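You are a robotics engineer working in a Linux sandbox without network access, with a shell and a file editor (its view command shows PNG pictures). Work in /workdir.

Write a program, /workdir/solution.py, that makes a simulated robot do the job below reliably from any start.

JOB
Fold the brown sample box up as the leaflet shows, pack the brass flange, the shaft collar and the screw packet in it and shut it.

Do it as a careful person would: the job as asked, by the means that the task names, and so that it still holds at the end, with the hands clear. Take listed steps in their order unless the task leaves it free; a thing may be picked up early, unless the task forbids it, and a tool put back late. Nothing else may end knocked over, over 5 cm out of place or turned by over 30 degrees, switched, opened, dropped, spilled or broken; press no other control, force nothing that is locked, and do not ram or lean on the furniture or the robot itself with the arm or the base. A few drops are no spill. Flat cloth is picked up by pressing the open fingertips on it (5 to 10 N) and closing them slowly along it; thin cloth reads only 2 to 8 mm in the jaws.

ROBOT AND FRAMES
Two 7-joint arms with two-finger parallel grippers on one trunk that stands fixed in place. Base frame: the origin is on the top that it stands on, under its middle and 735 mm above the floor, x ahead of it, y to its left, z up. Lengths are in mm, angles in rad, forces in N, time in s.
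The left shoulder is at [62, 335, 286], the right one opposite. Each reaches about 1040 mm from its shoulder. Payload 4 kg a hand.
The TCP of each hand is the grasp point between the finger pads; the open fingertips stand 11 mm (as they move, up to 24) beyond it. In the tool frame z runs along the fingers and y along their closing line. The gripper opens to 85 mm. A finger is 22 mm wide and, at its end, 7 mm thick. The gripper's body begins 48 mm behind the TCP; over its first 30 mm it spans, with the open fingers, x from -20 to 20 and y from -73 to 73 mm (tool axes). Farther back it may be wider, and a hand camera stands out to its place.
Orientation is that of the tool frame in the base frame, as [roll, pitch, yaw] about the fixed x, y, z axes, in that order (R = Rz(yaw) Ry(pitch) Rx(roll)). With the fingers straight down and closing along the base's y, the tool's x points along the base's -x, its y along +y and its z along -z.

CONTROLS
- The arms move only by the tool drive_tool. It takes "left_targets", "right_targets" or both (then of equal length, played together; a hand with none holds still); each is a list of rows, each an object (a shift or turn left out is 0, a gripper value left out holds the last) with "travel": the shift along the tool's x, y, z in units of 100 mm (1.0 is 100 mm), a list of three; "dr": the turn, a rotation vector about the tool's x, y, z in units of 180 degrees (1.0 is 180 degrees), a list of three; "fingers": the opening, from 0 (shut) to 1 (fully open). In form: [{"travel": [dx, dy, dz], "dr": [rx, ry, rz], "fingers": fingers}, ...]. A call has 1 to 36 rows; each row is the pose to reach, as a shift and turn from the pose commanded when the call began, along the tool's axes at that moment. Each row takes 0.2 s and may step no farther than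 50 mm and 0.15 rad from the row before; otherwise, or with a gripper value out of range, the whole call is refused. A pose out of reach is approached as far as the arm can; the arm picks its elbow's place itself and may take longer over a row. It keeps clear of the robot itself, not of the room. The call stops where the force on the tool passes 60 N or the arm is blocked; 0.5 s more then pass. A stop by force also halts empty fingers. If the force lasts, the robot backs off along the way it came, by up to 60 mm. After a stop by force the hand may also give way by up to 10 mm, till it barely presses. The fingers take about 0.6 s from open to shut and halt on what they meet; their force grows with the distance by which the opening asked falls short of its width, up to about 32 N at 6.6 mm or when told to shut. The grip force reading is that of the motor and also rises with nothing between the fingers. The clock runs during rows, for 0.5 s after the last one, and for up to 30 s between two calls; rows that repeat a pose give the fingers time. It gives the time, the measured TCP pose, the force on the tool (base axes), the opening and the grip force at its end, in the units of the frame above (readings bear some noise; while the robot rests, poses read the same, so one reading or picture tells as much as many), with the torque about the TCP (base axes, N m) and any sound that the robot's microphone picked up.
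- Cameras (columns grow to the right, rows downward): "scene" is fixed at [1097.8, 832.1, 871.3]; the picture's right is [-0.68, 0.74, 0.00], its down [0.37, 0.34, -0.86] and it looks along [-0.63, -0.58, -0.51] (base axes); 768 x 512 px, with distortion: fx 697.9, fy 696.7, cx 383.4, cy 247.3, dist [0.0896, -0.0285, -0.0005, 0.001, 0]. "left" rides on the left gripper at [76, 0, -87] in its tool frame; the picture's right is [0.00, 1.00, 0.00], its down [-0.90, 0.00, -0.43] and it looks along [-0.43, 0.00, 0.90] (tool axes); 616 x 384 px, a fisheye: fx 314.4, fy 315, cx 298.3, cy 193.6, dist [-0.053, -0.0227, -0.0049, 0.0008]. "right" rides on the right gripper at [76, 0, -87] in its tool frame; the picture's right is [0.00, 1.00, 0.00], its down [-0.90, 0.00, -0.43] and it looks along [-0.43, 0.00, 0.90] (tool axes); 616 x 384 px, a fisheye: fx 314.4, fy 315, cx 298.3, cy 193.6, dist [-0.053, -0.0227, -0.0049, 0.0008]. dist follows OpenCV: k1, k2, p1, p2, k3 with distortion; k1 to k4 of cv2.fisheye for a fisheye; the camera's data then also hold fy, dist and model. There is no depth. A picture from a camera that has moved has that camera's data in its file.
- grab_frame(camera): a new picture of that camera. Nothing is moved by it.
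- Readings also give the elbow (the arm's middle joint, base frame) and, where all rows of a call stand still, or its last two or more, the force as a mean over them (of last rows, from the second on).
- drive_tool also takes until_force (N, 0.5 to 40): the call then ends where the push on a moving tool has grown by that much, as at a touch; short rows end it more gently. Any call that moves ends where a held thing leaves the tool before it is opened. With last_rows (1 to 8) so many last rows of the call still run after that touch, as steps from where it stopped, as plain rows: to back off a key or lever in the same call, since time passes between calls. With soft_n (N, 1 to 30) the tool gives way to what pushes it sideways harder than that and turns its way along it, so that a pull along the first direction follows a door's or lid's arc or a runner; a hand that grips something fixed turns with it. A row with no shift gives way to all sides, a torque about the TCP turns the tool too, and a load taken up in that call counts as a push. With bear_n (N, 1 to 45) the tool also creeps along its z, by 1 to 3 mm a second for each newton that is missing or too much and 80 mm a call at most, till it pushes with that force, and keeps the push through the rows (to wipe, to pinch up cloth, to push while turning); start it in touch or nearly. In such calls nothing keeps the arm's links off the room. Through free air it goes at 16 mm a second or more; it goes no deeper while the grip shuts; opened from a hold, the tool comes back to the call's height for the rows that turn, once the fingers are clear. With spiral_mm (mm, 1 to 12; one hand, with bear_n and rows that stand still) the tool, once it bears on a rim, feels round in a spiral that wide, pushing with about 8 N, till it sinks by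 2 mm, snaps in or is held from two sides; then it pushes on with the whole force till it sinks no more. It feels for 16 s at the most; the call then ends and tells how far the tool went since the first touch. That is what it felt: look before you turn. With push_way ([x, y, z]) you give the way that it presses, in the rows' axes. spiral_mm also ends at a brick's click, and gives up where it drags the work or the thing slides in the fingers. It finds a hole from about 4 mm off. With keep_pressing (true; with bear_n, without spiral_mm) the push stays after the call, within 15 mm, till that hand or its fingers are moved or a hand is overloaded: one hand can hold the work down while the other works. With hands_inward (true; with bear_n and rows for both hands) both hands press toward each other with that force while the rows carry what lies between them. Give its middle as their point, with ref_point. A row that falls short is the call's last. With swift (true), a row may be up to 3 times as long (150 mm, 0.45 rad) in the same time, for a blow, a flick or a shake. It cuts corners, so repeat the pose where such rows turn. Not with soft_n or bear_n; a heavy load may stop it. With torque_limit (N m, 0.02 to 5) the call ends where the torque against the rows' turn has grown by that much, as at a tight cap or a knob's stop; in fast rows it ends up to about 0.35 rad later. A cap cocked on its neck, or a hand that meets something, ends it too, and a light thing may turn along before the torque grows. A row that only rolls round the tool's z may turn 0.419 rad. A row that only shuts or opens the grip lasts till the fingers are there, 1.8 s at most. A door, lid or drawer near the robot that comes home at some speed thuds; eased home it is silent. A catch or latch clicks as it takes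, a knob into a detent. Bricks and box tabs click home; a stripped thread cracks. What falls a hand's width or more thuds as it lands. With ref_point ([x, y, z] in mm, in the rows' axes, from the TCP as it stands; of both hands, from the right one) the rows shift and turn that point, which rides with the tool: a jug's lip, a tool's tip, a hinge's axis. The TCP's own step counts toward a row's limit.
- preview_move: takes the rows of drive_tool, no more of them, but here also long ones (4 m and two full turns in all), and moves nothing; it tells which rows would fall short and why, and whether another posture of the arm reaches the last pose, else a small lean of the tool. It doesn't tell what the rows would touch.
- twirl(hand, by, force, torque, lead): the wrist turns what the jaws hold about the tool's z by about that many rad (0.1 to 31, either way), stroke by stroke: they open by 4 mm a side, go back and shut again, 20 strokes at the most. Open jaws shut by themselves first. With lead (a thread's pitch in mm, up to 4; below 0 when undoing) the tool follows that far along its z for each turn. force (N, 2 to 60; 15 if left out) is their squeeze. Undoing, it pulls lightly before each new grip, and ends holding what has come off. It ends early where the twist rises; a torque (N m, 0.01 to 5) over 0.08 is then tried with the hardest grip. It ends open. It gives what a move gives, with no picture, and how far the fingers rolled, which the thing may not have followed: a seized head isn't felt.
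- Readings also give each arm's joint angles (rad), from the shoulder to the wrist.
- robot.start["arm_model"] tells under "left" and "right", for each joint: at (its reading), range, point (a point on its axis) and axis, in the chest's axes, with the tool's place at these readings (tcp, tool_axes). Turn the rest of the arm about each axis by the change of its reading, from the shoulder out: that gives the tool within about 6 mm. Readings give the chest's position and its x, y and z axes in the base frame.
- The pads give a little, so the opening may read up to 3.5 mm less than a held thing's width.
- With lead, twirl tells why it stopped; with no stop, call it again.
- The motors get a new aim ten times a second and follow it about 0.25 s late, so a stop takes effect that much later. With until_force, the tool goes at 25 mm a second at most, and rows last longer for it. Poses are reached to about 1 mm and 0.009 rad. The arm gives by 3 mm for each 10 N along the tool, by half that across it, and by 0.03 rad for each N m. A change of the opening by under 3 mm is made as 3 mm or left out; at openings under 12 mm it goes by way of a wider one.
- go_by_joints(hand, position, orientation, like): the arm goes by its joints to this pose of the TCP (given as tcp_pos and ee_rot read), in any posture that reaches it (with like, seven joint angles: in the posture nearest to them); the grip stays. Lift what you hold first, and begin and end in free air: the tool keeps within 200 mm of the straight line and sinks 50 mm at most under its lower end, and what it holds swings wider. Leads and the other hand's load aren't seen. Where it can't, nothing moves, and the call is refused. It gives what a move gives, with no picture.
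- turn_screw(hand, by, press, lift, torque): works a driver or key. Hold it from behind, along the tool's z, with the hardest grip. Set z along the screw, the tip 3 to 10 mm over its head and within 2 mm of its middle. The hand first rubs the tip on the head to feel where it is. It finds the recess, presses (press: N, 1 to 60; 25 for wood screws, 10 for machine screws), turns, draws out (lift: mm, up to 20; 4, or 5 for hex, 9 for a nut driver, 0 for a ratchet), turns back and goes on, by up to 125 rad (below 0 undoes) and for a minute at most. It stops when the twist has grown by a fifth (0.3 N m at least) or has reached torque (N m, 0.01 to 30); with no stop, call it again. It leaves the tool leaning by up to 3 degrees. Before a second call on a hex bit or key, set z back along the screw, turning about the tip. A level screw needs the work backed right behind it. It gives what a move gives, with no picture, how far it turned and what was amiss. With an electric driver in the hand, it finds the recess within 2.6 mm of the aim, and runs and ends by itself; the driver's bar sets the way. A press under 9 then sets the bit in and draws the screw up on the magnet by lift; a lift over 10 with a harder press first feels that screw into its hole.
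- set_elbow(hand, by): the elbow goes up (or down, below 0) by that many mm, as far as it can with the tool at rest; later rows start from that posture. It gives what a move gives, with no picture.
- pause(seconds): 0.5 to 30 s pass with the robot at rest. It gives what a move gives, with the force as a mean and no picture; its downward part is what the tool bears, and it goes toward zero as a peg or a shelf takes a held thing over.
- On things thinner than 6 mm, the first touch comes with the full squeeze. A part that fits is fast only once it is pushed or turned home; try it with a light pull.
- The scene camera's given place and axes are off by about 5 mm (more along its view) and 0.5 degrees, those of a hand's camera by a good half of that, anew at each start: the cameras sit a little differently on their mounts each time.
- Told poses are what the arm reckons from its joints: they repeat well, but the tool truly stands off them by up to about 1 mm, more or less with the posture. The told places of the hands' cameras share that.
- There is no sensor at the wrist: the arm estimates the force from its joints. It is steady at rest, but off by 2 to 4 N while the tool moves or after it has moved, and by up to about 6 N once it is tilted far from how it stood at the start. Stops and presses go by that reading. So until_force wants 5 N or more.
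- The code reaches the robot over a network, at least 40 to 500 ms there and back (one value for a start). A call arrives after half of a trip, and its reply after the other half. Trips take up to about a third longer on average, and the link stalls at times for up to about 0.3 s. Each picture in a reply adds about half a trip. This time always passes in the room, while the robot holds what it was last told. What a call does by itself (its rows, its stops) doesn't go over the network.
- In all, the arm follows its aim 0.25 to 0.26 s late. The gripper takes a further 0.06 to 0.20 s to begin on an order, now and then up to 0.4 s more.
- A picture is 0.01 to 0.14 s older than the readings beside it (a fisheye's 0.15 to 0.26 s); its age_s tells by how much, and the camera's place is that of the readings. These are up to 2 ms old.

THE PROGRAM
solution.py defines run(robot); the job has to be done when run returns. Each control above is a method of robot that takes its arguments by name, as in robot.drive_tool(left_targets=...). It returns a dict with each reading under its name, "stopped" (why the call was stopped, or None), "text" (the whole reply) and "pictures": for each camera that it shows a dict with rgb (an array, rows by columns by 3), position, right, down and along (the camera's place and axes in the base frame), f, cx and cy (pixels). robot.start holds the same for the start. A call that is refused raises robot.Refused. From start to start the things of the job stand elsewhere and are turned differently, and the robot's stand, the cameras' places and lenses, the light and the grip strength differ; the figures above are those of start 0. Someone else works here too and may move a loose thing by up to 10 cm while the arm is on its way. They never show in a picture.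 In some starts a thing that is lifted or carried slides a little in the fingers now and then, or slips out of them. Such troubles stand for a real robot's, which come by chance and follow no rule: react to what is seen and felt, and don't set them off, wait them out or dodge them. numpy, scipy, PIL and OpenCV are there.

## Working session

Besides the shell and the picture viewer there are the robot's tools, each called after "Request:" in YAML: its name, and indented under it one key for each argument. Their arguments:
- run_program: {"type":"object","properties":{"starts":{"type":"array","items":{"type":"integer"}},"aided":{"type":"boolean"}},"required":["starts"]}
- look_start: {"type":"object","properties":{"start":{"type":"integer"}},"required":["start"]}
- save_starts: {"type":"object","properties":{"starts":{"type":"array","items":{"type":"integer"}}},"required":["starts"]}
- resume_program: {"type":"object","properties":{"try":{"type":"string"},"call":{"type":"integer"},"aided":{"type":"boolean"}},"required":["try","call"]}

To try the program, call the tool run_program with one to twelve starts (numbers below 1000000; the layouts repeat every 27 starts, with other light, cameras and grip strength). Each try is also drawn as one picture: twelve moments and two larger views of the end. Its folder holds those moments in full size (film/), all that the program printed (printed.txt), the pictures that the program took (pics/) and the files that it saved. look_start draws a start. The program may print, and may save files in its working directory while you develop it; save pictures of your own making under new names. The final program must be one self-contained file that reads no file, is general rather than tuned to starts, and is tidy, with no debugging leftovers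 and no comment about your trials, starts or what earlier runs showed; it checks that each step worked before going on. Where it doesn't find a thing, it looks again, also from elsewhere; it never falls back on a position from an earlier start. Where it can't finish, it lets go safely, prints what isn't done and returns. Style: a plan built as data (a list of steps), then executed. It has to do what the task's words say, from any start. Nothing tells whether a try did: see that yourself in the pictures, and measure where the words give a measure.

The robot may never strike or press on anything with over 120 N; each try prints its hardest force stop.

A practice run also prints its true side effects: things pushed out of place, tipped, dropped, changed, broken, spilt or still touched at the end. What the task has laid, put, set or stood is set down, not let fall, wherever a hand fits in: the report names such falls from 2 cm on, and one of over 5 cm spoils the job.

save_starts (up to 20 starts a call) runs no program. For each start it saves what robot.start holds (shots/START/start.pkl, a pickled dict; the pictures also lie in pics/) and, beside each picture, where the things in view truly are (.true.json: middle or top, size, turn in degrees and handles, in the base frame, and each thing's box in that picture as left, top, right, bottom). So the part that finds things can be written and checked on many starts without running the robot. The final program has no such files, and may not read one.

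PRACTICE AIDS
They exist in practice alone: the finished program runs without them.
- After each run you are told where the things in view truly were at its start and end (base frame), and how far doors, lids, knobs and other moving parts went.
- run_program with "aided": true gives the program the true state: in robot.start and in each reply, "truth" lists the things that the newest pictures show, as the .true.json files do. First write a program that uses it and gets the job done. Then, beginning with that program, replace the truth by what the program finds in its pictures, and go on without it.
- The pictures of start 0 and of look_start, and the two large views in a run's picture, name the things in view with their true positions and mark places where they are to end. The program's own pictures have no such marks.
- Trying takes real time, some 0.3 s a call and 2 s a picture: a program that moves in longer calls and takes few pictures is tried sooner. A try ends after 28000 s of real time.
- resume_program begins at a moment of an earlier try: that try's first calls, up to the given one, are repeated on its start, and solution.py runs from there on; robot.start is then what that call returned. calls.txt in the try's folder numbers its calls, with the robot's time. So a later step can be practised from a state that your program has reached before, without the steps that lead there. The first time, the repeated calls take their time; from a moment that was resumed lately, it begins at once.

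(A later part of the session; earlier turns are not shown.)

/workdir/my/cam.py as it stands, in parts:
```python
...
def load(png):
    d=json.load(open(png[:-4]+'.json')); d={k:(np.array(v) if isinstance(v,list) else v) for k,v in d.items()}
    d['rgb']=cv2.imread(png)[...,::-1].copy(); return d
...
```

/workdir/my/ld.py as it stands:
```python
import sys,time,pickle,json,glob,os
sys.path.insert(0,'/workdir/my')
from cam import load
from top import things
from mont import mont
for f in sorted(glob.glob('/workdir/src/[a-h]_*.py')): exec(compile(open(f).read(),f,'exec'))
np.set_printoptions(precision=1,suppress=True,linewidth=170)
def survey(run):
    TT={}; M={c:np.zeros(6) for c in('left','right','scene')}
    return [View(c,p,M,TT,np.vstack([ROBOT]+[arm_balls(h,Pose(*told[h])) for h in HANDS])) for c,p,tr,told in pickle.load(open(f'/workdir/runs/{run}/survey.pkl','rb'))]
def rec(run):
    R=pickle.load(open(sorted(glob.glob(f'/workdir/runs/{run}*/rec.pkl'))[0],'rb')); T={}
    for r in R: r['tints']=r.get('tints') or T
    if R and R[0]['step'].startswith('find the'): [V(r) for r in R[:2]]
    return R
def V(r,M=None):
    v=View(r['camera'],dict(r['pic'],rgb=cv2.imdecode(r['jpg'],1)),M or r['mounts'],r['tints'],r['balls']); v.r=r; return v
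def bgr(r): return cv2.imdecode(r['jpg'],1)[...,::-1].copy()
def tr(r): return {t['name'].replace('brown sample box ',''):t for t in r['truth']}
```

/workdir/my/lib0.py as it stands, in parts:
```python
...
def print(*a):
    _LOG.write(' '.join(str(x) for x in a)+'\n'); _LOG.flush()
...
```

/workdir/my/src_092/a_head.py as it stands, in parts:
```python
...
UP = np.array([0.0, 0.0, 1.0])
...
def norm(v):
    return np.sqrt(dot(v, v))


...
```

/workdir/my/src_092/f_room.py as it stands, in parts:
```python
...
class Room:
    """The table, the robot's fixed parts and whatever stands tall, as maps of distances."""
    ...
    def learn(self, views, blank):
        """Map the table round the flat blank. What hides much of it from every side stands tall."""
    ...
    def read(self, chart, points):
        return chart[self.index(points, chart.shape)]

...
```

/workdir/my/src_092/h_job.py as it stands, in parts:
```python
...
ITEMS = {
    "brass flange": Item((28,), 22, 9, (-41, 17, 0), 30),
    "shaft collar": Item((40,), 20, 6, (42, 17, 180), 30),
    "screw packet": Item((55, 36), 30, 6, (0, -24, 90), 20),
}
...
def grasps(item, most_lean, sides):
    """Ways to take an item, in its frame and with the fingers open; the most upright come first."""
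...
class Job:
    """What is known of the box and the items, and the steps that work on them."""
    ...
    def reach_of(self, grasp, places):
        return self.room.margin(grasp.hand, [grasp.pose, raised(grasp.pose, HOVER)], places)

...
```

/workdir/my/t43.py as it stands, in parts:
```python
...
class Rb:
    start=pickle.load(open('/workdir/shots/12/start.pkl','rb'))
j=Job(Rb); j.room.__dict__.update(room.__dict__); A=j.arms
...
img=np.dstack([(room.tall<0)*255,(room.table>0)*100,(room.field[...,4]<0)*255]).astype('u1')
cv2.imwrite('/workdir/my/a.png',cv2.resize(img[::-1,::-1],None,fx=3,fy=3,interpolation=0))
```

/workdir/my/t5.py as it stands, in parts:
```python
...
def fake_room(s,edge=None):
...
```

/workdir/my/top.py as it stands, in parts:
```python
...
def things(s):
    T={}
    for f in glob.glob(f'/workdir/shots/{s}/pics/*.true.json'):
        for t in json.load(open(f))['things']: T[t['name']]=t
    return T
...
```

View /workdir/runs/095_start157/film.png

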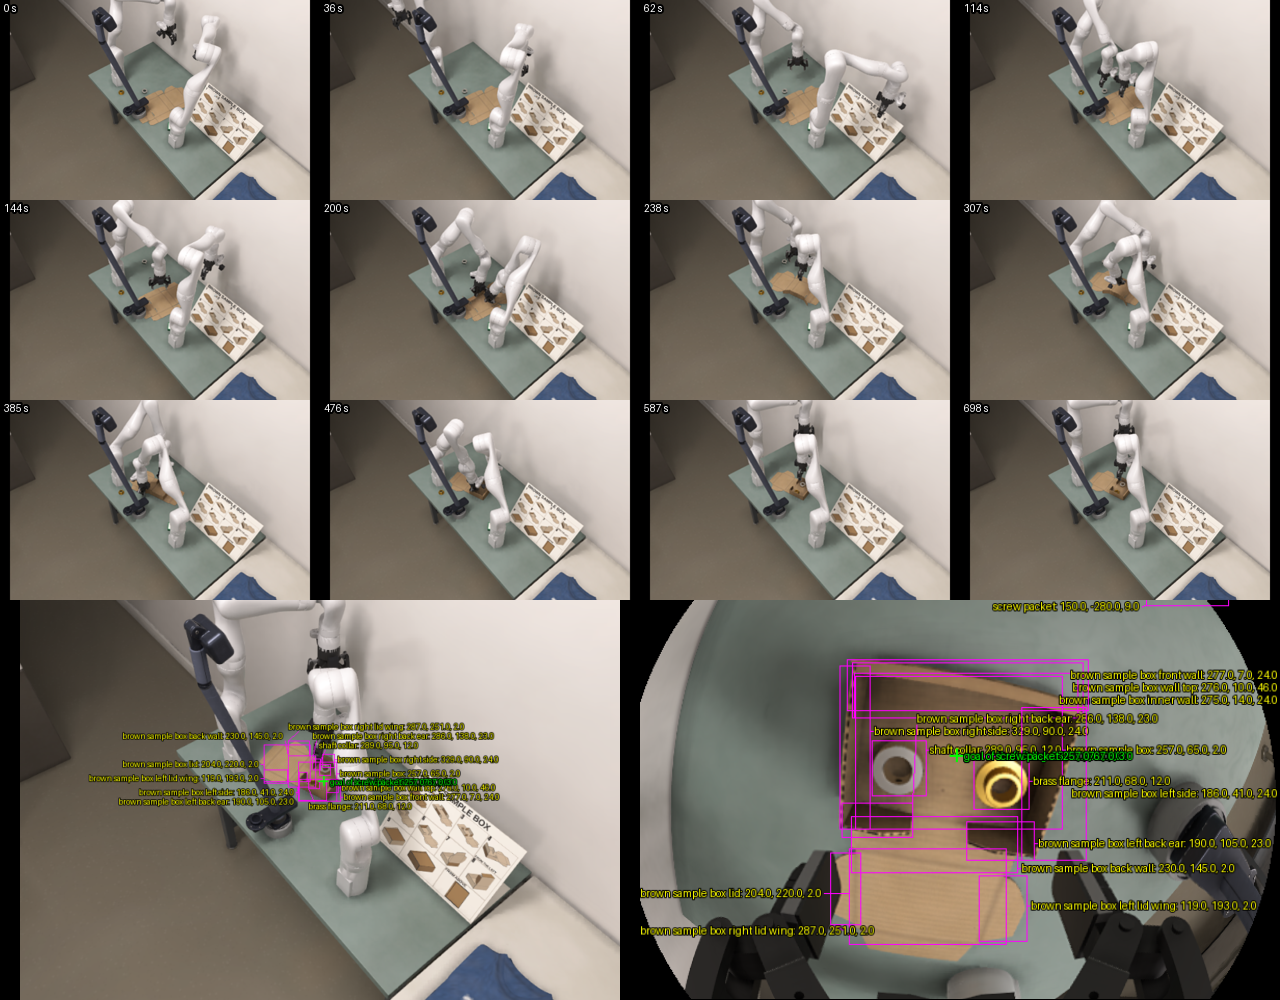

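View /workdir/runs/095_start147/film.png

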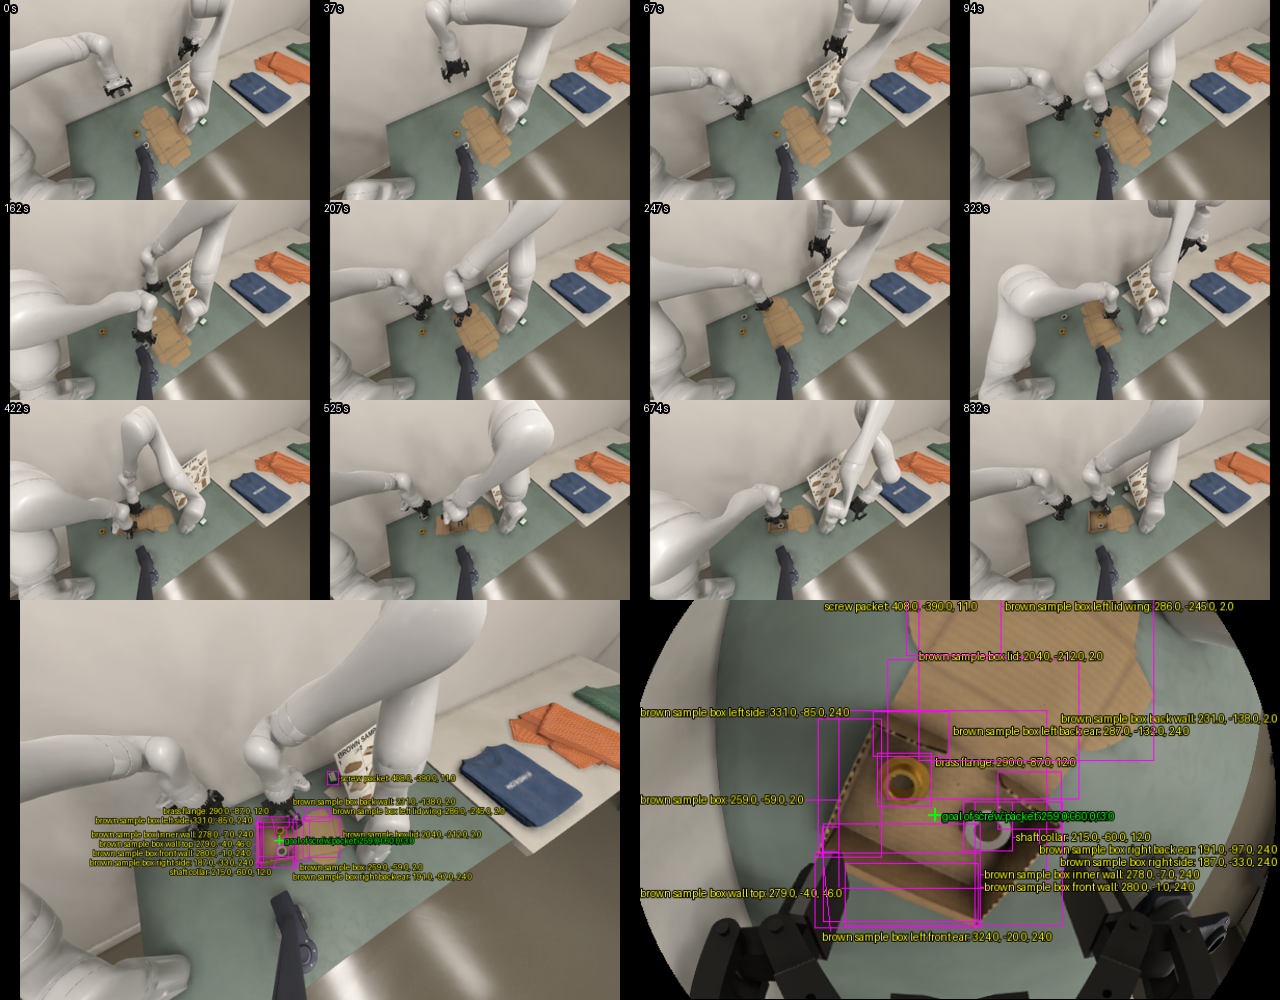

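```bash
cd /workdir; cat src/e_see.py; cat my/mock.py; cat my/t5.py | head -30
```

```text
# ------------------------------------------------------------------------------------ seeing

def robot_balls():
    """Balls over the parts of the robot that stand still: the arms' bases and the camera pole."""
    balls = [(*SHOULDER[hand][:2], z, 50 if z < 240 else 62) for hand in HANDS for z in range(0, 301, 30)]
    balls += [(0, 0, z, 48) for z in (0, 25)] + [(x, 0, 88, 29) for x in range(-60, 41, 20)]
    balls += [(-0.3 * (z - 90), 0, z, 22) for z in range(110, 600, 30)]
    return np.array(balls, float)


ROBOT = robot_balls()
NEAR_TABLE = at_height(grid(np.arange(0, 281, 10), np.arange(-550, 551, 10)), 0)
PALE_GREEN = np.float32([-0.08, -0.07, 5.1])  # the table: about log(red / green), log(blue / green), log(green)


def table_cells(size):
    return grid(np.arange(-250, 550, size), np.arange(-700, 700, size))


def ring_mean(image, inner, outer):
    """Round each cell: the mean over the ring between these radii (in cells)."""
    distance = norm(grid(*[np.arange(-outer, outer + 1)] * 2))
    kernel = ((distance >= inner) & (distance <= outer)).astype("f4")
    return cv2.filter2D(image.astype("f4"), -1, kernel / kernel.sum())


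def unclipped(rgb):
    """Red burns out first on brightly lit card; its green and blue tell how red it is."""
    red, green, blue = np.moveaxis(rgb.astype("f4"), -1, 0)
    likely = green * np.minimum((green / (blue + 1))**0.65, 1.25)
    return np.dstack([np.where(red > 250, np.maximum(red, likely), red), green, blue])


class View:
    """One picture, with its colours taken relative to the table's."""

    def __init__(self, camera, picture, mounts, tints, in_the_way):
        self.camera, self.picture, self.mounts, self.in_the_way = camera, picture, mounts, in_the_way
        light = np.log(cv2.GaussianBlur(unclipped(picture["rgb"]), (0, 0), 0.7) + 4)
        self.colour = np.dstack([light[..., 0] - light[..., 1], light[..., 2] - light[..., 1], light[..., 1]])
        spots = self.colours(NEAR_TABLE)[:, self.open_to(NEAR_TABLE)].T
        spots = spots[(spots[:, 0] < 0.12) & (spots[:, 2] > 3.9)]
        if camera not in tints and len(spots) > 400:
            greyness = spots[:, 0] + spots[:, 1]
            tints[camera] = np.median(spots[greyness < np.percentile(greyness, 30) + 0.04], 0)
        tint = tints.get(camera, PALE_GREEN)
        bare = spots[norm(spots[:, :2] - tint[:2]) < 0.05]
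        self.colour -= np.median(bare, 0) if len(bare) > 50 else tint
        burnt_out = (picture["rgb"] > (245, 245, 225)).all(-1)
        self.colour[burnt_out, :2] = -PALE_GREEN[:2]

    def eye(self, mount=None):
        """The camera's place and axes, corrected for how it sits on its mount."""
        mount = self.mounts[self.camera] if mount is None else mount
        axes = np.column_stack([self.picture[key] for key in ("right", "down", "along")])
        return self.picture["position"] + axes @ mount[:3], axes @ turn(mount[3:])

    def colours(self, points):
        """Warmth, blueness and brightness at points (rows, columns, 3); NaN outside the picture."""
        position, axes = self.eye()
        x, y, z = np.moveaxis((points - position) @ axes, -1, 0)
        off_axis = np.hypot(x, y) + 1e-9
        angle, k = np.arctan2(off_axis, z), self.picture["dist"]
        if self.picture["model"] == "fisheye":
            spread, seen = angle * np.polyval([*k[::-1], 1], angle**2), angle < 1.03
        else:
            slope = np.tan(np.minimum(angle, 0.8))
            spread, seen = slope * np.polyval([k[4], k[1], k[0], 1], slope**2), angle < 0.8
        u = np.where(seen, self.picture["cx"] + self.picture["f"] * spread * x / off_axis, -9)
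        v = self.picture["cy"] + self.picture["fy"] * spread * y / off_axis
        found = cv2.remap(self.colour, u.astype("f4"), v.astype("f4"), cv2.INTER_LINEAR,
                          borderValue=(np.nan,) * 3)
        return np.moveaxis(found, -1, 0)

    def open_to(self, points):
        """Which points are not hidden behind the robot."""
        position = self.eye()[0]
        rays = points - position
        length = norm(rays)[..., None]
        centres, radii = self.in_the_way[:, :3] - position, self.in_the_way[:, 3]
        along = rays @ centres.T / length
        hit = (norm(centres)**2 - along**2 < radii**2) & (along > 0) & (along < length + radii)
        return ~hit[..., norm(centres) > radii + 12].any(-1)

    def pixel_size(self, points):
        return norm(points - self.eye()[0]) / self.picture["f"]


def is_table(colours):
    warm, blue, bright = colours
    return (np.abs(warm) < 0.065) & (np.abs(blue) < 0.09) & (bright > -1.3)


def is_plain_table(colours):
    """Table that is too dark to be paper or steel."""
    return is_table(colours) & (colours[2] < 0.24)


def is_ground(colours):
    """Table, or the floor beyond its edge."""
    warm, blue, bright = colours
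    floor = (np.abs(warm - 0.15) < 0.06) & (np.abs(warm - blue - 0.23) < 0.075) & (bright > -1)
    return is_table(colours) | floor


def is_card(colours):
    warm, blue, bright = colours
    return (np.abs(warm - 0.44) < 0.26) & (warm - blue > 0.35) & (blue > -0.1 - 1.3 * warm) & (bright > -1.5)


def cast(points, eye):
    """Where points appear on the table top, seen from eye."""
    stretch = eye[2] / np.maximum(eye[2] - points[..., 2:], 0.15 * eye[2])
    return eye[:2] + (points[..., :2] - eye[:2]) * stretch


def in_box_frame(point, place):
    return turn(-UP * place[2]) @ (point - [place[0], place[1], 0])


def silhouette(frames, eye, size):
    """The box's image on the table top as a square mask round the box frame's origin."""
    mask = np.zeros((int(800 / size),) * 2, np.uint8)
    for name, frame in frames.items():
        corners = (cast(slab(name) @ frame.T, eye)[:, ::-1] + 400) / size
        cv2.fillConvexPoly(mask, cv2.convexHull((corners * 16).round().astype("i4")), 1, shift=4)
    return mask


def search_box(views, angles, around, shift, swing):
    """The place, within shift mm and swing degrees of around, where card and table fit best."""
    size, half = 4, 100
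    span = np.arange(-half - shift // size, half + shift // size) * size
    cells = at_height(grid(around[0] + span, around[1] + span), 0)
    yaws = around[2] + np.arange(-swing, swing + 1, 4.0)
    scores = 0
    for view in views:
        colours = view.colours(cells)
        card, table = is_card(colours).astype("f4"), is_table(colours).astype("f4")
        evidence = card * (cv2.dilate(table, np.ones((25, 25))) + 0.3) - table * 1.3
        layers = []
        for yaw in yaws:
            eye = in_box_frame(view.eye()[0], (*around[:2], yaw))
            mask = silhouette(panel_frames(angles), eye, size)
            mask = cv2.warpAffine(mask, cv2.getRotationMatrix2D((half, half), yaw, 1), mask.shape)
            pattern = 2.0 * mask - cv2.dilate(mask, np.ones((15, 15)))
            layers.append(cv2.matchTemplate(evidence, pattern.astype("f4"), cv2.TM_CCORR))
        scores = scores + np.array(layers)
    k, i, j = np.unravel_index(np.argmax(scores), scores.shape)
    return np.array([around[0] + span[i + half], around[1] + span[j + half], yaws[k]])


RIMS = {name: [np.vstack(part) for part in zip(rim(name, 6, 0), rim(name, 6, CARD))] for name in PANELS}
Edges = namedtuple("Edges", "view panel point normal ray weight missed")


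def find_edges(view, place, angles, reach):
    """Along the box's expected outline: where card truly gives way to ground, within reach mm."""
    position, axes = view.eye()
    frames, eye = panel_frames(angles), in_box_frame(position, place)
    mask = silhouette(frames, eye, 0.5)
    panel = np.concatenate([np.full(len(RIMS[name][0]), i) for i, name in enumerate(frames)])
    flat, way = (np.vstack([RIMS[name][k] for name in frames]) for k in (0, 1))
    matrices = np.array(list(frames.values()))[panel]
    spot, ahead = (cast(np.einsum("nij,nj->ni", matrices, p), eye) for p in (flat, flat + way))
    normal = (ahead - spot)[:, ::-1] * (1, -1) / np.maximum(norm(ahead - spot), 1e-6)[:, None]

    def covered(offset):
        i, j = np.clip((spot + normal * offset + 400) * 2, 0, 1599).round().astype(int).T
        return mask[i, j] > 0

    normal[covered(1.0)] *= -1
    keep = covered(-1.0) & covered(-3) & ~covered(0.8) & ~covered(3) & ~covered(6)
    panel, flat, normal = panel[keep], flat[keep], placed(at_height(normal[keep], 0), (0, 0, place[2]))
    spot = placed(at_height(spot[keep], 0), place)
    pixel = np.maximum(view.pixel_size(spot), 0.5)
    steps = np.arange(-60, 61)
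    offsets = steps * pixel[:, None] / 2
    colours = view.colours(spot[:, None] + normal[:, None] * offsets[..., None])
    card, ground = (ndimage.uniform_filter1d(test(colours) * 1.0, 5) > 0.7 for test in (is_card, is_ground))
    fit = np.roll(card, 5, 1) & np.roll(ground, -6, 1) & (np.abs(steps) < 50) & (np.abs(offsets) <= reach)
    brown = colours[0] - colours[1]
    fall = np.nan_to_num(np.roll(brown, 2, 1) - np.roll(brown, -2, 1))
    best = np.argmax(np.where(fit, fall + 1 - 0.08 * np.abs(offsets) / reach, 0), 1).clip(9, 111)
    profile = np.take_along_axis(brown, best[:, None] + np.arange(-7, 8), 1)
    inside, outside = profile[:, :3].mean(1), profile[:, -3:].mean(1)
    found = fit.any(1) & (inside - outside > 0.15)
    share = ((profile[:, 2:-2] - outside[:, None]) / np.maximum(inside - outside, 0.1)[:, None]).clip(0, 1)
    edge = spot + normal * ((steps[best] - 5.5 + share.sum(1)) * pixel / 2)[:, None]
    each, beyond = np.arange(len(spot)), np.minimum(2 * reach / pixel + 2, 55).astype(int)
    missed = ~found & (ground[each, 60 - beyond] | (card & (colours[2] > -0.3))[each, 60 + beyond])
    blur = pixel * np.hypot(1, dot(edge - position, normal) / position[2])
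    return Edges(view, panel[found], flat[found], normal[found, :2], ((edge - position) @ axes)[found],
                 1 / (0.4 + blur[found]), panel[missed])


Fit = namedtuple("Fit", "place angles found missed spread")


def fit_box(views, place, angles, reaches=(12, 5, 3), calibrate=()):
    """Fit the box's place and the bent creases, and if asked the mounts of cameras, to its outline."""
    bent = [name for name, angle in angles.items() if angle]
    first = np.r_[place, [angles[name] for name in bent], np.zeros(6 * len(calibrate))]
    leeway = np.r_[100, 100, 30, [1.5] * len(bent), [1, 1, 2, 0.1, 0.1, 0.1] * len(calibrate)]

    def unpack(x):
        mounts = x[3 + len(bent):].reshape(-1, 6)
        return x[:3], {**angles, **dict(zip(bent, x[3:]))}, dict(zip(calibrate, mounts))

    def errors(x):
        place, angles, mounts = unpack(x)
        matrices, parts = np.array(list(panel_frames(angles).values())), []
        for e in edges:
            position, axes = e.view.eye(mounts.get(e.view.camera))
            model = cast(placed(np.einsum("nij,nj->ni", matrices[e.panel], e.point), place), position)
            rays = e.ray @ axes.T
            seen = position[:2] - rays[:, :2] * position[2] / rays[:, 2:]
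            off = ((seen - model) * e.normal).sum(1) * e.weight
            parts.append(off / (1 + (off / 0.8)**2)**0.3)
        return np.r_[np.concatenate(parts), (x - first) / leeway]

    x = first
    for reach in reaches:
        edges = [find_edges(view, *unpack(x)[:2], reach) for view in views]
        result = least_squares(errors, x, x_scale=leeway.clip(0, 1), max_nfev=12)
        x = result.x
        views[0].mounts.update(unpack(x)[2])
    spread = np.sqrt(np.diag(np.linalg.inv(result.jac.T @ result.jac)))[:3] * (1, 1, 3)
    edges = [find_edges(view, *unpack(x)[:2], 2.5) for view in views]
    return Fit(*unpack(x)[:2], np.concatenate([e.panel for e in edges]),
               np.concatenate([e.missed for e in edges]), spread.max())


def search_shape(views, place, angles, old, new):
    """The angles, for creases that were to go from old to new, at which the box covers the most card."""
    size, seen = 1.6, []
    cells = at_height(grid(*[np.arange(-400, 400, size)] * 2), 0)
    for view in views:
        colours = view.colours(placed(cells.reshape(-1, 3), place).reshape(cells.shape))
        seen.append((in_box_frame(view.eye()[0], place), is_card(colours).astype(int) - is_ground(colours)))

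    def score(guess):
        frames = panel_frames({**angles, **guess})
        return (sum(evidence[silhouette(frames, eye, size) > 0].sum() for eye, evidence in seen)
                - sum(abs(guess[name] - new[name]) for name in new))

    first, others = next(iter(new)), (0, 0.4, 0.7, 1, 1.3, 1.6) if len(new) > 1 else (1,)
    best = max(({**part_way(old, new, other), first: part_way(old, new, part)[first]}
                for part in np.linspace(0, 1.1, 23) for other in others), key=score)
    for name in [*new] * min(2, len(new)):
        best = max(({**best, name: best[name] + change} for change in range(-30, 31, 3)), key=score)
    return {**angles, **best}


def fit_fold(views, place, angles, old, new):
    """Like fit_box, for a box whose creases may be anywhere between old and new."""
    fit = fit_box(views, place, {**angles, **new})
    return fit_box(views, fit.place, search_shape(views, fit.place, angles, old, new)) if new else fit


def sound(fit):
    """Whether enough of the outline was found where the fit puts it."""
    return len(fit.found) >= 30 and len(fit.missed) < 0.25 * len(fit.found) and fit.spread < 0.8


def item_marks(name, colours):
    """How well each spot of a top view with 2 mm cells looks like the middle of this item."""
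    warm, blue, bright = colours
    if name == "brass flange":
        gold = (warm > 0.15) & (blue < -0.25 - warm)
        return ring_mean(gold, 4, 9) - ring_mean(gold, 14, 17)
    if name == "screw packet":
        green, white = packet_colours(colours)
        packet = green | (white & (ndimage.distance_transform_edt(~green) < 17))
        packet = cv2.morphologyEx(packet.astype("u1"), cv2.MORPH_CLOSE,
                                  cv2.getStructuringElement(cv2.MORPH_ELLIPSE, (19, 19)))
        return ring_mean(packet, 0, 12) - ring_mean(packet, 19, 23)
    steel = (warm > -0.03) & (warm < 0.2) & (blue > -0.09) & ~is_plain_table(colours)
    bright = np.nan_to_num(bright)
    bore = (ring_mean(bright, 6, 9) - ring_mean(bright, 0, 3)) / 0.4
    ground = 1.6 * ring_mean(is_table(colours) | is_card(colours), 14, 17)
    return (ring_mean(steel, 6, 9) - ring_mean(steel, 14, 17)) * bore.clip(0, 1) * ground.clip(0, 1)


def packet_colours(colours):
    """Green like the packet, and white like its label."""
    warm, blue, bright = colours
    return (warm < -0.16) & (blue < 0.1), (blue > 0.04) & (bright > 0.2)


def find_item(name, views, cells, floor=0.0):
    """The place (x, y, yaw of its width) of an item among cells (2 mm apart), or None."""
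    cells = at_height(cells, floor + (15 if name == "shaft collar" else 9))
    total, weights, tops = 0, 1e-9, []
    for view in views:
        tops.append(view.colours(cells))
        visible = np.kron(view.open_to(cells[::4, ::4]), np.ones((4, 4)))[:cells.shape[0], :cells.shape[1]]
        weight = (ring_mean(visible * np.isfinite(tops[-1][0]), 0, 10) > 0.8) / view.pixel_size(cells)**3
        total, weights = total + weight * item_marks(name, tops[-1]), weights + weight
    marks = cv2.GaussianBlur(total / weights, (0, 0), 1.5)
    best = np.unravel_index(np.argmax(marks), marks.shape)
    if marks[best] < 0.35:
        return None
    if name != "screw packet":
        return np.r_[cells[best][:2], 0]
    green, white = packet_colours(max(tops, key=lambda top: item_marks(name, top)[best]))
    patches, distance = ndimage.label(white)[0], norm(cells - cells[best])
    label = np.isin(patches, patches[white & (distance < 14)]) | (distance < 5)
    blob = cells[(green | label) & (distance < 40)][:, :2].astype("f4")
    middle, (length, width), yaw = cv2.minAreaRect(blob)
    return np.r_[middle, yaw + 90 * (width < length)]
import sys; ARGS=sys.argv[1:]; sys.argv=sys.argv[:1]
exec(open('/workdir/my/t5.py').read())
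def real_room(n):
    for d in sorted(glob.glob('/workdir/runs/0[789]*_start*/rec.pkl'))[::-1]:
        run=d.split('/')[-2]
        if int(run.split('start')[1])%27!=n or not open(d.replace('rec.pkl','log.txt')).read().startswith('unfold'): continue
        R=rec(run)
        if len(R)<7 or R[6]['place'] is None: continue
        room=Room(); room.learn([V(r) for r in R[:6]],R[6]['place']); return room
    print('(fake)',end=''); return fake_room(n)
class Mock:
    class Refused(Exception): pass
    def __init__(s,n):
        s.start=pickle.load(open(f'/workdir/shots/{n}/start.pkl','rb')); s.r=dict(s.start); s.calls=s.rows=s.pics=0; s.width=None; s.high=0
    def out(s): s.calls+=1; return dict(s.r,text='heard: click',stopped=None)
    def drive_tool(s,**k):
        for h in HANDS:
            if h+'_targets' in k:
                R=Rotation.from_euler('xyz',s.r[h+'_ee_rot']).as_matrix(); p=np.array(s.r[h+'_tcp_pos']); t=k[h+'_targets'][-1]; s.rows+=len(k[h+'_targets'])
                p=p+R@np.array(t['travel'])*100; R=R@turn(np.array(t['dr'])*180)
                s.r[h+'_tcp_pos']=p; s.r[h+'_ee_rot']=Rotation.from_matrix(R).as_euler('xyz'); s.r[h+'_opening']=max(t['fingers']*85,s.width or 0)
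                w=wrist_of(Pose(p,R,0)); s.r[h+'_elbow']=w-FOREARM*forearm_of(h,w)[0]; s.r[h+'_joint angles']=[0,.3,0,1,0,1,0]; s.high=max(s.high,s.job.arms.told[h].p[2]*0+tip_of(Pose(p,R,s.width or 0))[2] if len(s.job.arms.load[h]) else 0)
        return s.out()
    def pause(s,**k): return s.out()
    set_elbow=pause
class MJ(Job):
    def view(s,c): s.arms.robot.pics+=1
    def survey(s):
        s.overview(0); T=things(s.n); b=T['brown sample box']; s.place=np.array([*b['centre'][:2],b['yaw']]); r=real_room(s.n); s.room.__dict__.update(r.__dict__)
        for n in ITEMS: s.items[n]=np.array([*T[n]['centre'][:2],T[n]['yaw']-90 if 'packet' in n else 0])
        s.note_things()
    def box_is_gone(s,*h):
        if len(h)>1: print('@',*[tip_of(s.arms.told[k]._replace(gap=40)).astype(int) for k in HANDS if len(s.arms.load[k])],end='',sep='')
    def calibrate(s): s.look_round(1); s.look_round(0)
    def lay_out(s):
        f=f'/tmp/plan{s.n}.pkl'
        if os.path.exists(f): s.planner=pickle.load(open(f,'rb')); s.planner.room=s.room
        else:
            Job.lay_out(s); s.planner.room=None; pickle.dump(s.planner,open(f,'wb')); s.planner.room=s.room
    def locate(s,v): s.angles={**s.angles,**s.bending[1]}; s.bending={},{}; s.note_things(); return 0
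    def find(s,n,v=()):
        if s.tg is not None and s.tg[1]: s.items[n]=s.tg[0]
        if s.tg is not None: s.tg[1]=True
        s.note_things(); return s.items[n]
    def transfer(s,n,g,a,b,fl=0):
        print(f' <{n[6:9]} {g.hand[0]} lean{np.degrees(np.arccos(-g.pose.R[2,2])):.0f} {b[:2].astype(int) if not fl else "box"}>',end=''); s.arms.robot.width=g.width; s.tg=[b,False]
        try: Job.transfer(s,n,g,a,b,fl)
        finally: s.arms.robot.width=None; s.tg=None
    def slide(s,sl): print(' slide',sl.places[-1].astype(int),end=''); Job.slide(s,sl)
    def drag(s,w): print(' drag',w.astype(int),end=''); return Job.drag(s,w)
    def shove(s,w): print(' shove',int(w),end=''); return Job.shove(s,w)
_route=Arms.route
def route(s,h,a,g,*x,**k):
    t=time.time(); r=_route(s,h,a,g,*x,**k); g=g[0]
    if r and time.time()-t>1.5: print(' (%.0fs)'%(time.time()-t),end='')
    def d(p): return f'{tip_of(p).astype(int)} b{bearing_of(h,p):.0f} r{norm((wrist_of(p)-SHOULDER[h])[:2]):.0f} roll{roll_of(h,p):.0f} lean{np.degrees(np.arccos(-p.R[2,2])):.0f}'
    if r is None and os.environ.get('V'): print('\n   FAIL',h,'load',len(s.load[h]),d(a),s.leeway(h,[a]).astype(int),'->',d(g),s.leeway(h,[g]).astype(int),'direct',s.leeway(h,glide(h,a,g)).astype(int),'top',s.leeway(h,over_the_top(h,a,g)).astype(int),[int(s.leeway(h,[p])[1]) for p in over_the_top(h,a,g)],'other',tip_of(s.told[OTHER[h]]).astype(int),'%.1fs'%(time.time()-t))
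    if r and len(s.load[h]): s.robot.high=max(s.robot.high,max(tip_of(p._replace(gap=40))[2] for p in r))
    return r
Arms.route=route
search_box=lambda v,a,around,*r: np.array(around)
for n in map(int,ARGS):
    t=time.time(); m=Mock(n); j=MJ(m); j.n=n; m.job=j; j.tg=None; print(n,end=':')
    for name,f,*a in PLAN:
        try: getattr(j,f.__name__)(*a)
        except Trouble as e: print(' !!',name,e,end=''); break
    print(' | high %.0f'%m.high,m.calls,m.rows,m.pics,'%.0fs'%(time.time()-t),flush=True)
exec(open('/workdir/my/ld.py').read())
def fake_room(s,edge=None):
    T=things(s); r=Room(); X,Y=r.cells[...,0],r.cells[...,1]; B=T['brown sample box']['yaw']<0
    table=(X<(500 if B else edge or 310))&(X>(-120 if B else -260))&(Y>-600)&(Y<(400 if B else 560))
    tall=np.zeros_like(table)
    if B:
        L=T.get('leaflet',{'centre':[400,-350],'yaw':-90}); q=(r.cells-[*L['centre'][:2],0])@turn(UP*L['yaw']); tall=(abs(q[...,0])<210)&(abs(q[...,1])<97)
    else: tall=(X<-70)&(Y>160)&(Y<580)
    r.table=-distance_to(table); r.tall=distance_to(tall)
    r.field=np.minimum(r.field,np.maximum(r.tall[...,None].astype('f4'),r.heights-TALLEST)); r.tall=np.minimum(r.tall,FARTHEST-X)
    return r
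def show(P,place):
    for k,f in enumerate(P.folds):
        for sl in P.slides(k,place):
            place=sl.places[-1]; print(' [',sl.hand,len(sl.places),place.astype(int),end=']')
        m=P.fold_margins(k,place[None]); print('',''.join(w[0] for w in f.name.split()),'%.0f'%m.max(),end=';')
    print()
if __name__=='__main__':
  for s in map(int,sys.argv[1:]):
    t=time.time(); r=fake_room(s); b=things(s)["brown sample box"]; place=np.array([*b["centre"][:2],b["yaw"]]); P=Planner(r,FOLDS,place)
    print(s,place,'%.0f s'%(time.time()-t)); show(P,place)
```

View /workdir/my/chk0.png

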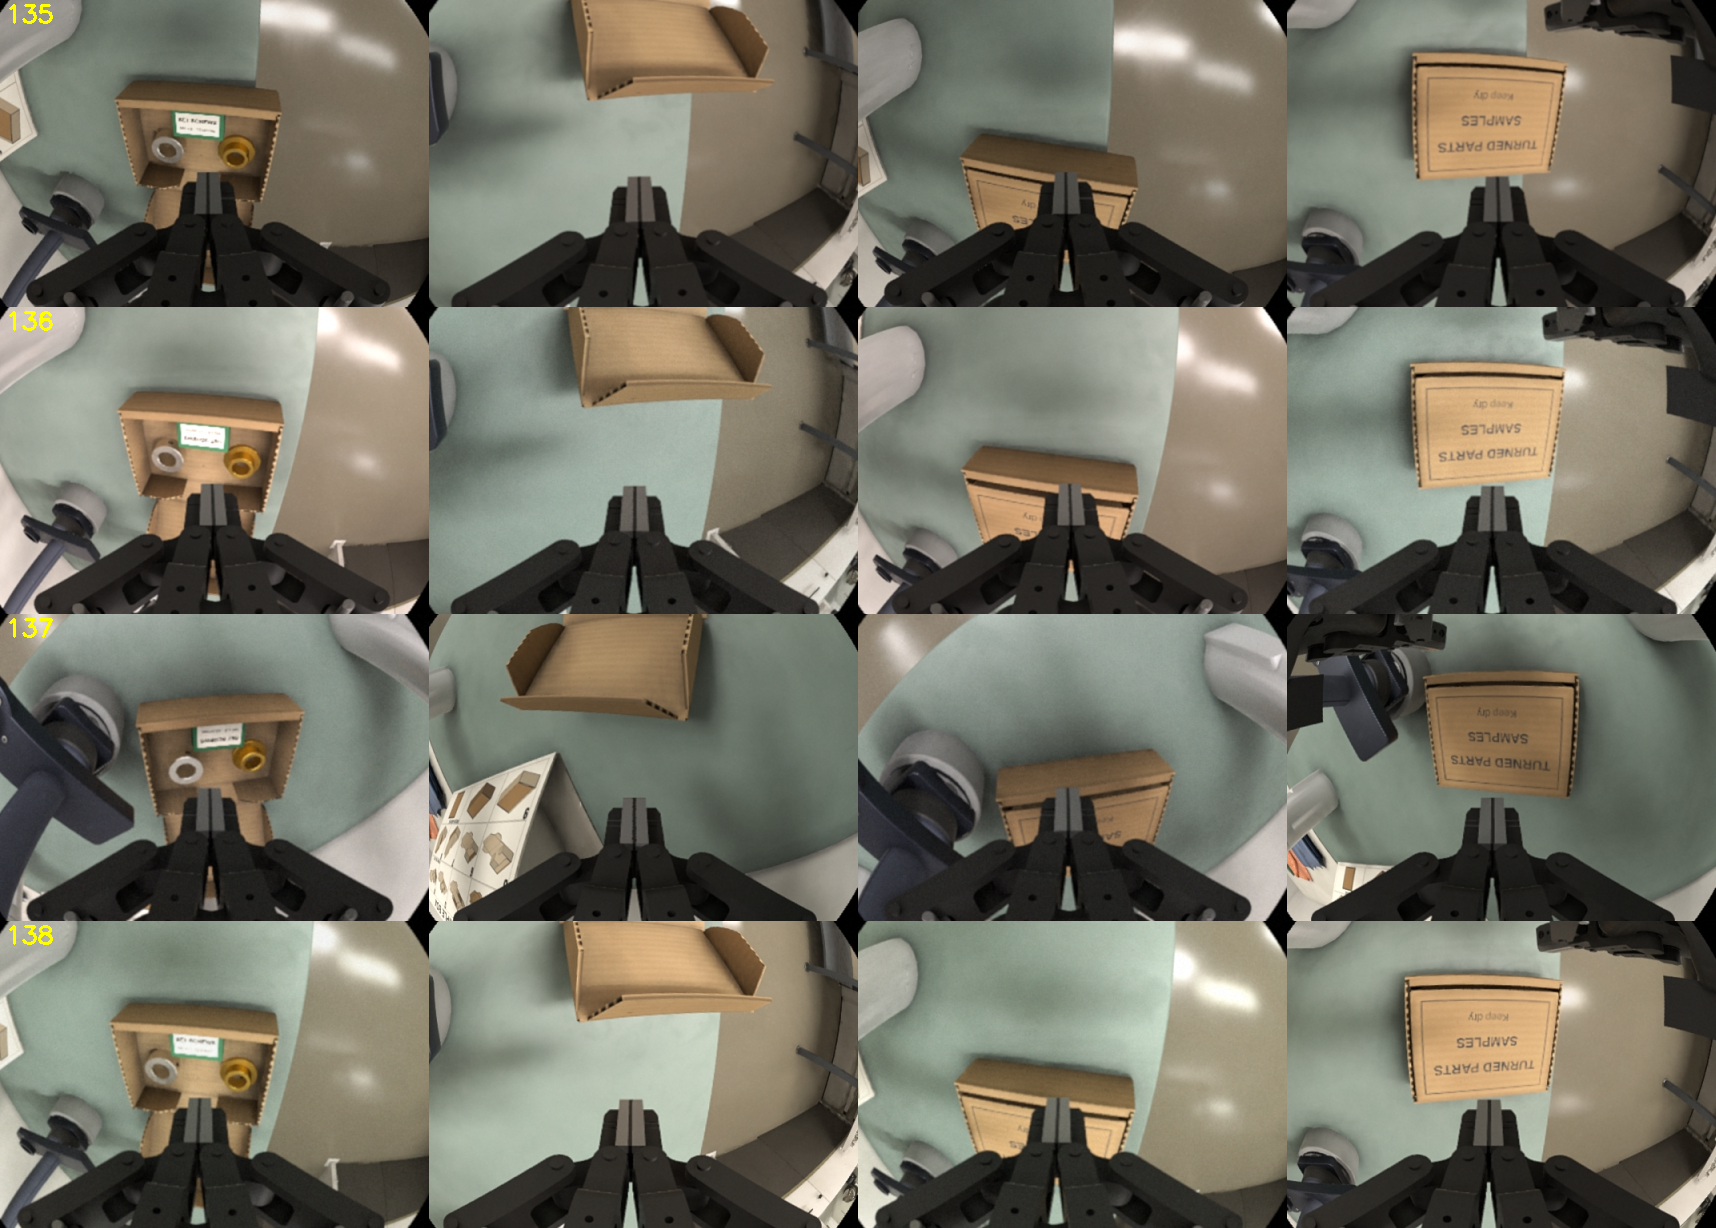

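```bash
cd /workdir
cat > my/rooms.py <<'E'
exec(open('/workdir/my/t5.py').read())
def real_room(n):
    f=f'/tmp/room{n}.pkl'
    if os.path.exists(f):
        r=Room(); r.__dict__.update(pickle.load(open(f,'rb'))); return r
    for d in sorted(glob.glob('/workdir/runs/0[789]*_start*/rec.pkl'))[::-1]:
        run=d.split('/')[-2]
        if int(run.split('start')[1])%27!=n or not open(d.replace('rec.pkl','log.txt')).read().startswith('unfold'): continue
        R=rec(run)
        if len(R)<7 or R[6]['place'] is None: continue
        room=Room(); room.learn([V(r) for r in R[:6]],R[6]['place']); pickle.dump(room.__dict__,open(f,'wb')); return room
    print('(fake)',end=''); return fake_room(n)
E
cat > my/t50.py <<'E'
import sys; A=sys.argv[1:]; sys.argv=sys.argv[:1]
exec(open('/workdir/my/rooms.py').read())
for n in range(27):
    T=things(n)
    print(n,{k[6:9] if k!='leaflet' else 'L':(np.round(T[k]['centre'][:2]).astype(int).tolist(),round(T[k]['yaw'])) for k in ['brown sample box',*ITEMS,'leaflet'] if k in T}, T.get('leaflet',{}).get('size'))
E
python my/t50.py
```

```text
0 {'sam': ([169, -12], 122), 'fla': ([93, -225], 13), 'col': ([222, -222], 97), 'pac': ([59, 241], -3)} None
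1 {'sam': ([155, 136], 82), 'fla': ([124, -198], 179), 'col': ([256, -75], 169), 'pac': ([233, 341], -77)} None
2 {'sam': ([140, 100], -108), 'fla': ([140, 266], -169), 'col': ([258, 243], 76), 'pac': ([27, -156], 79), 'L': ([364, -336], -98)} [420.0, 193.0, 265.0]
3 {'sam': ([227, 26], 111), 'fla': ([173, -150], -31), 'col': ([159, -221], -161), 'pac': ([236, 214], -5)} None
4 {'sam': ([178, 102], 110), 'fla': ([58, -161], -27), 'col': ([216, -102], 99), 'pac': ([224, 360], 56)} None
5 {'sam': ([138, -71], 105), 'fla': ([256, -202], -86), 'col': ([173, -244], 64), 'pac': ([225, 199], -160)} None
6 {'sam': ([181, 64], 82), 'fla': ([194, -85], -107), 'col': ([86, -210], 151), 'pac': ([244, 263], -117)} None
7 {'sam': ([147, 6], 65), 'fla': ([101, -209], 139), 'col': ([205, -166], 90), 'pac': ([182, 304], -94)} None
8 {'sam': ([204, -133], 116), 'fla': ([309, -309], 55), 'col': ([211, -305], 28), 'pac': ([282, 153], -96)} None
9 {'sam': ([155, 114], 99), 'fla': ([104, -68], -118), 'col': ([92, -152], 25), 'pac': ([243, 309], -20)} None
10 {'sam': ([170, -23], 117), 'fla': ([177, -236], 18), 'col': ([44, -241], 72), 'pac': ([155, 224], 149)} None
11 {'sam': ([156, 25], 55), 'fla': ([90, -173], -165), 'col': ([191, -219], 92), 'pac': ([161, 295], -165)} None
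12 {'sam': ([57, -186], -88), 'fla': ([186, -14], 20), 'col': ([81, -37], -78), 'pac': ([23, -464], -78), 'L': ([319, -558], -78)} [420.0, 193.0, 265.0]
13 {'sam': ([193, 44], 75), 'fla': ([202, -171], -125), 'col': ([33, -203], 30), 'pac': ([211, 239], 147)} None
14 {'sam': ([211, 14], 83), 'fla': ([303, -251], 180), 'col': ([155, -135], -57), 'pac': ([175, 335], 123)} None
15 {'sam': ([180, 85], -64), 'fla': ([43, 232], 139), 'col': ([143, 271], -152), 'pac': ([43, -165], 161)} None
16 {'sam': ([149, 122], 91), 'fla': ([89, -27], -172), 'col': ([17, -191], -44), 'pac': ([171, 336], 13)} None
17 {'sam': ([157, 59], 108), 'fla': ([77, -240], -173), 'col': ([213, -161], 129), 'pac': ([199, 295], -118)} None
18 {'sam': ([167, -32], -94), 'fla': ([112, 118], 113), 'col': ([292, 191], -118), 'pac': ([99, -224], -67), 'L': ([361, -432], -82)} [420.0, 193.0, 265.0]
19 {'sam': ([82, -190], 95), 'fla': ([155, -334], 129), 'col': ([251, -346], 70), 'pac': ([238, 190], 24)} None
20 {'sam': ([234, -3], 85), 'fla': ([256, -243], 132), 'col': ([142, -176], -160), 'pac': ([85, 182], 123)} None
21 {'sam': ([151, 53], 109), 'fla': ([304, -223], 86), 'col': ([366, -55], -151), 'pac': ([210, 301], 135)} None
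22 {'sam': ([132, -32], -97), 'fla': ([8, 232], -176), 'col': ([147, 130], 36), 'pac': ([98, -224], -134), 'L': ([338, -448], -89)} [420.0, 193.0, 265.0]
23 {'sam': ([211, -60], 77), 'fla': ([200, -281], -177), 'col': ([158, -194], -60), 'pac': ([114, 215], 27)} None
24 {'sam': ([193, 45], 78), 'fla': ([331, -127], -163), 'col': ([108, -179], -173), 'pac': ([186, 287], -5)} None
25 {'sam': ([196, -46], 87), 'fla': ([157, 131], -106), 'col': ([162, -300], 31), 'pac': ([180, 217], -47)} None
26 {'sam': ([168, -1], -108), 'fla': ([12, 110], 101), 'col': ([89, 166], 82), 'pac': ([134, -212], 90), 'L': ([403, -424], -94)} [420.0, 193.0, 265.0]
```

```bash
cd /workdir; cat > my/t51.py <<'E'
import sys; A=sys.argv[1:]; sys.argv=sys.argv[:1]
exec(open('/workdir/my/rooms.py').read())
class Rb:
    start=pickle.load(open('/workdir/shots/12/start.pkl','rb'))
j=Job(Rb); ims=[]
for n in map(int,A):
    j.room=j.arms.room=room=real_room(n); T=things(n)
    img=np.dstack([(room.tall<0)*120,(room.table>0)*60,(room.field[...,4]<0)*120]).astype('u1'); out=[]
    for name,item in ITEMS.items():
        c=np.array(T[name]['centre'][:2]); yaw=T[name]['yaw']-90
        d=norm(room.cells[...,:2]-c); m=(d<105)&(room.table>item.radius)&(room.field[...,2]>item.radius+10)
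        cells=room.cells[m]; best=np.full(len(cells),-99.)
        for g in grasps(item,50,2):
            for a in range(0,360,180 if len(item.widths)>1 else 30):
                live=best<6
                if live.any(): best[live]=np.maximum(best[live],j.reach_of(g,cells[live]+UP*(yaw+a)))
        col=np.where((best>5)[:,None],(0,200,0),np.where((best>-5)[:,None],(0,220,255),(0,0,255))); img[m]=col
        out.append('%s %.0f%%'%(name[6:9],100*np.mean(best[d[m]>50]<=5)))
    print(n,*out,flush=True)
    im=cv2.resize(img[::-1,::-1][10:-25,10:-10],None,fx=1.5,fy=1.5,interpolation=0); cv2.putText(im,str(n),(5,20),0,.7,(255,255,255),2); ims.append(im)
while len(ims)%4: ims.append(ims[0]*0)
cv2.imwrite('/workdir/my/a.png',np.vstack([np.hstack(ims[i:i+4]) for i in range(0,len(ims),4)]))
E
time python my/t51.py $(seq 0 26)
```

```text
0 fla 0% col 0% pac 8%
1 fla 0% col 0% pac 0%
2 fla 0% col 0% pac 0%
3 fla 0% col 0% pac 0%
4 fla 0% col 0% pac 0%
5 fla 0% col 0% pac 0%
6 fla 0% col 0% pac 0%
7 fla 0% col 0% pac 0%
8 fla 0% col 0% pac 0%
9 fla 0% col 0% pac 0%
10 fla 0% col 1% pac 0%
11 fla 0% col 0% pac 0%
12 fla 0% col 0% pac 1%
13 fla 0% col 0% pac 0%
14 fla 0% col 0% pac 0%
15 fla 0% col 0% pac 0%
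16 fla 0% col 0% pac 0%
17 fla 0% col 0% pac 0%
18 fla 0% col 0% pac 7%
19 fla 0% col 0% pac 0%
20 fla 0% col 0% pac 3%
21 fla 0% col 0% pac 0%
22 fla 0% col 0% pac 5%
23 fla 0% col 0% pac 0%
24 fla 0% col 0% pac 0%
25 fla 0% col 0% pac 0%
26 fla 0% col 0% pac 0%
real	1m14.245s
user	1m3.582s
sys	0m10.254s
```

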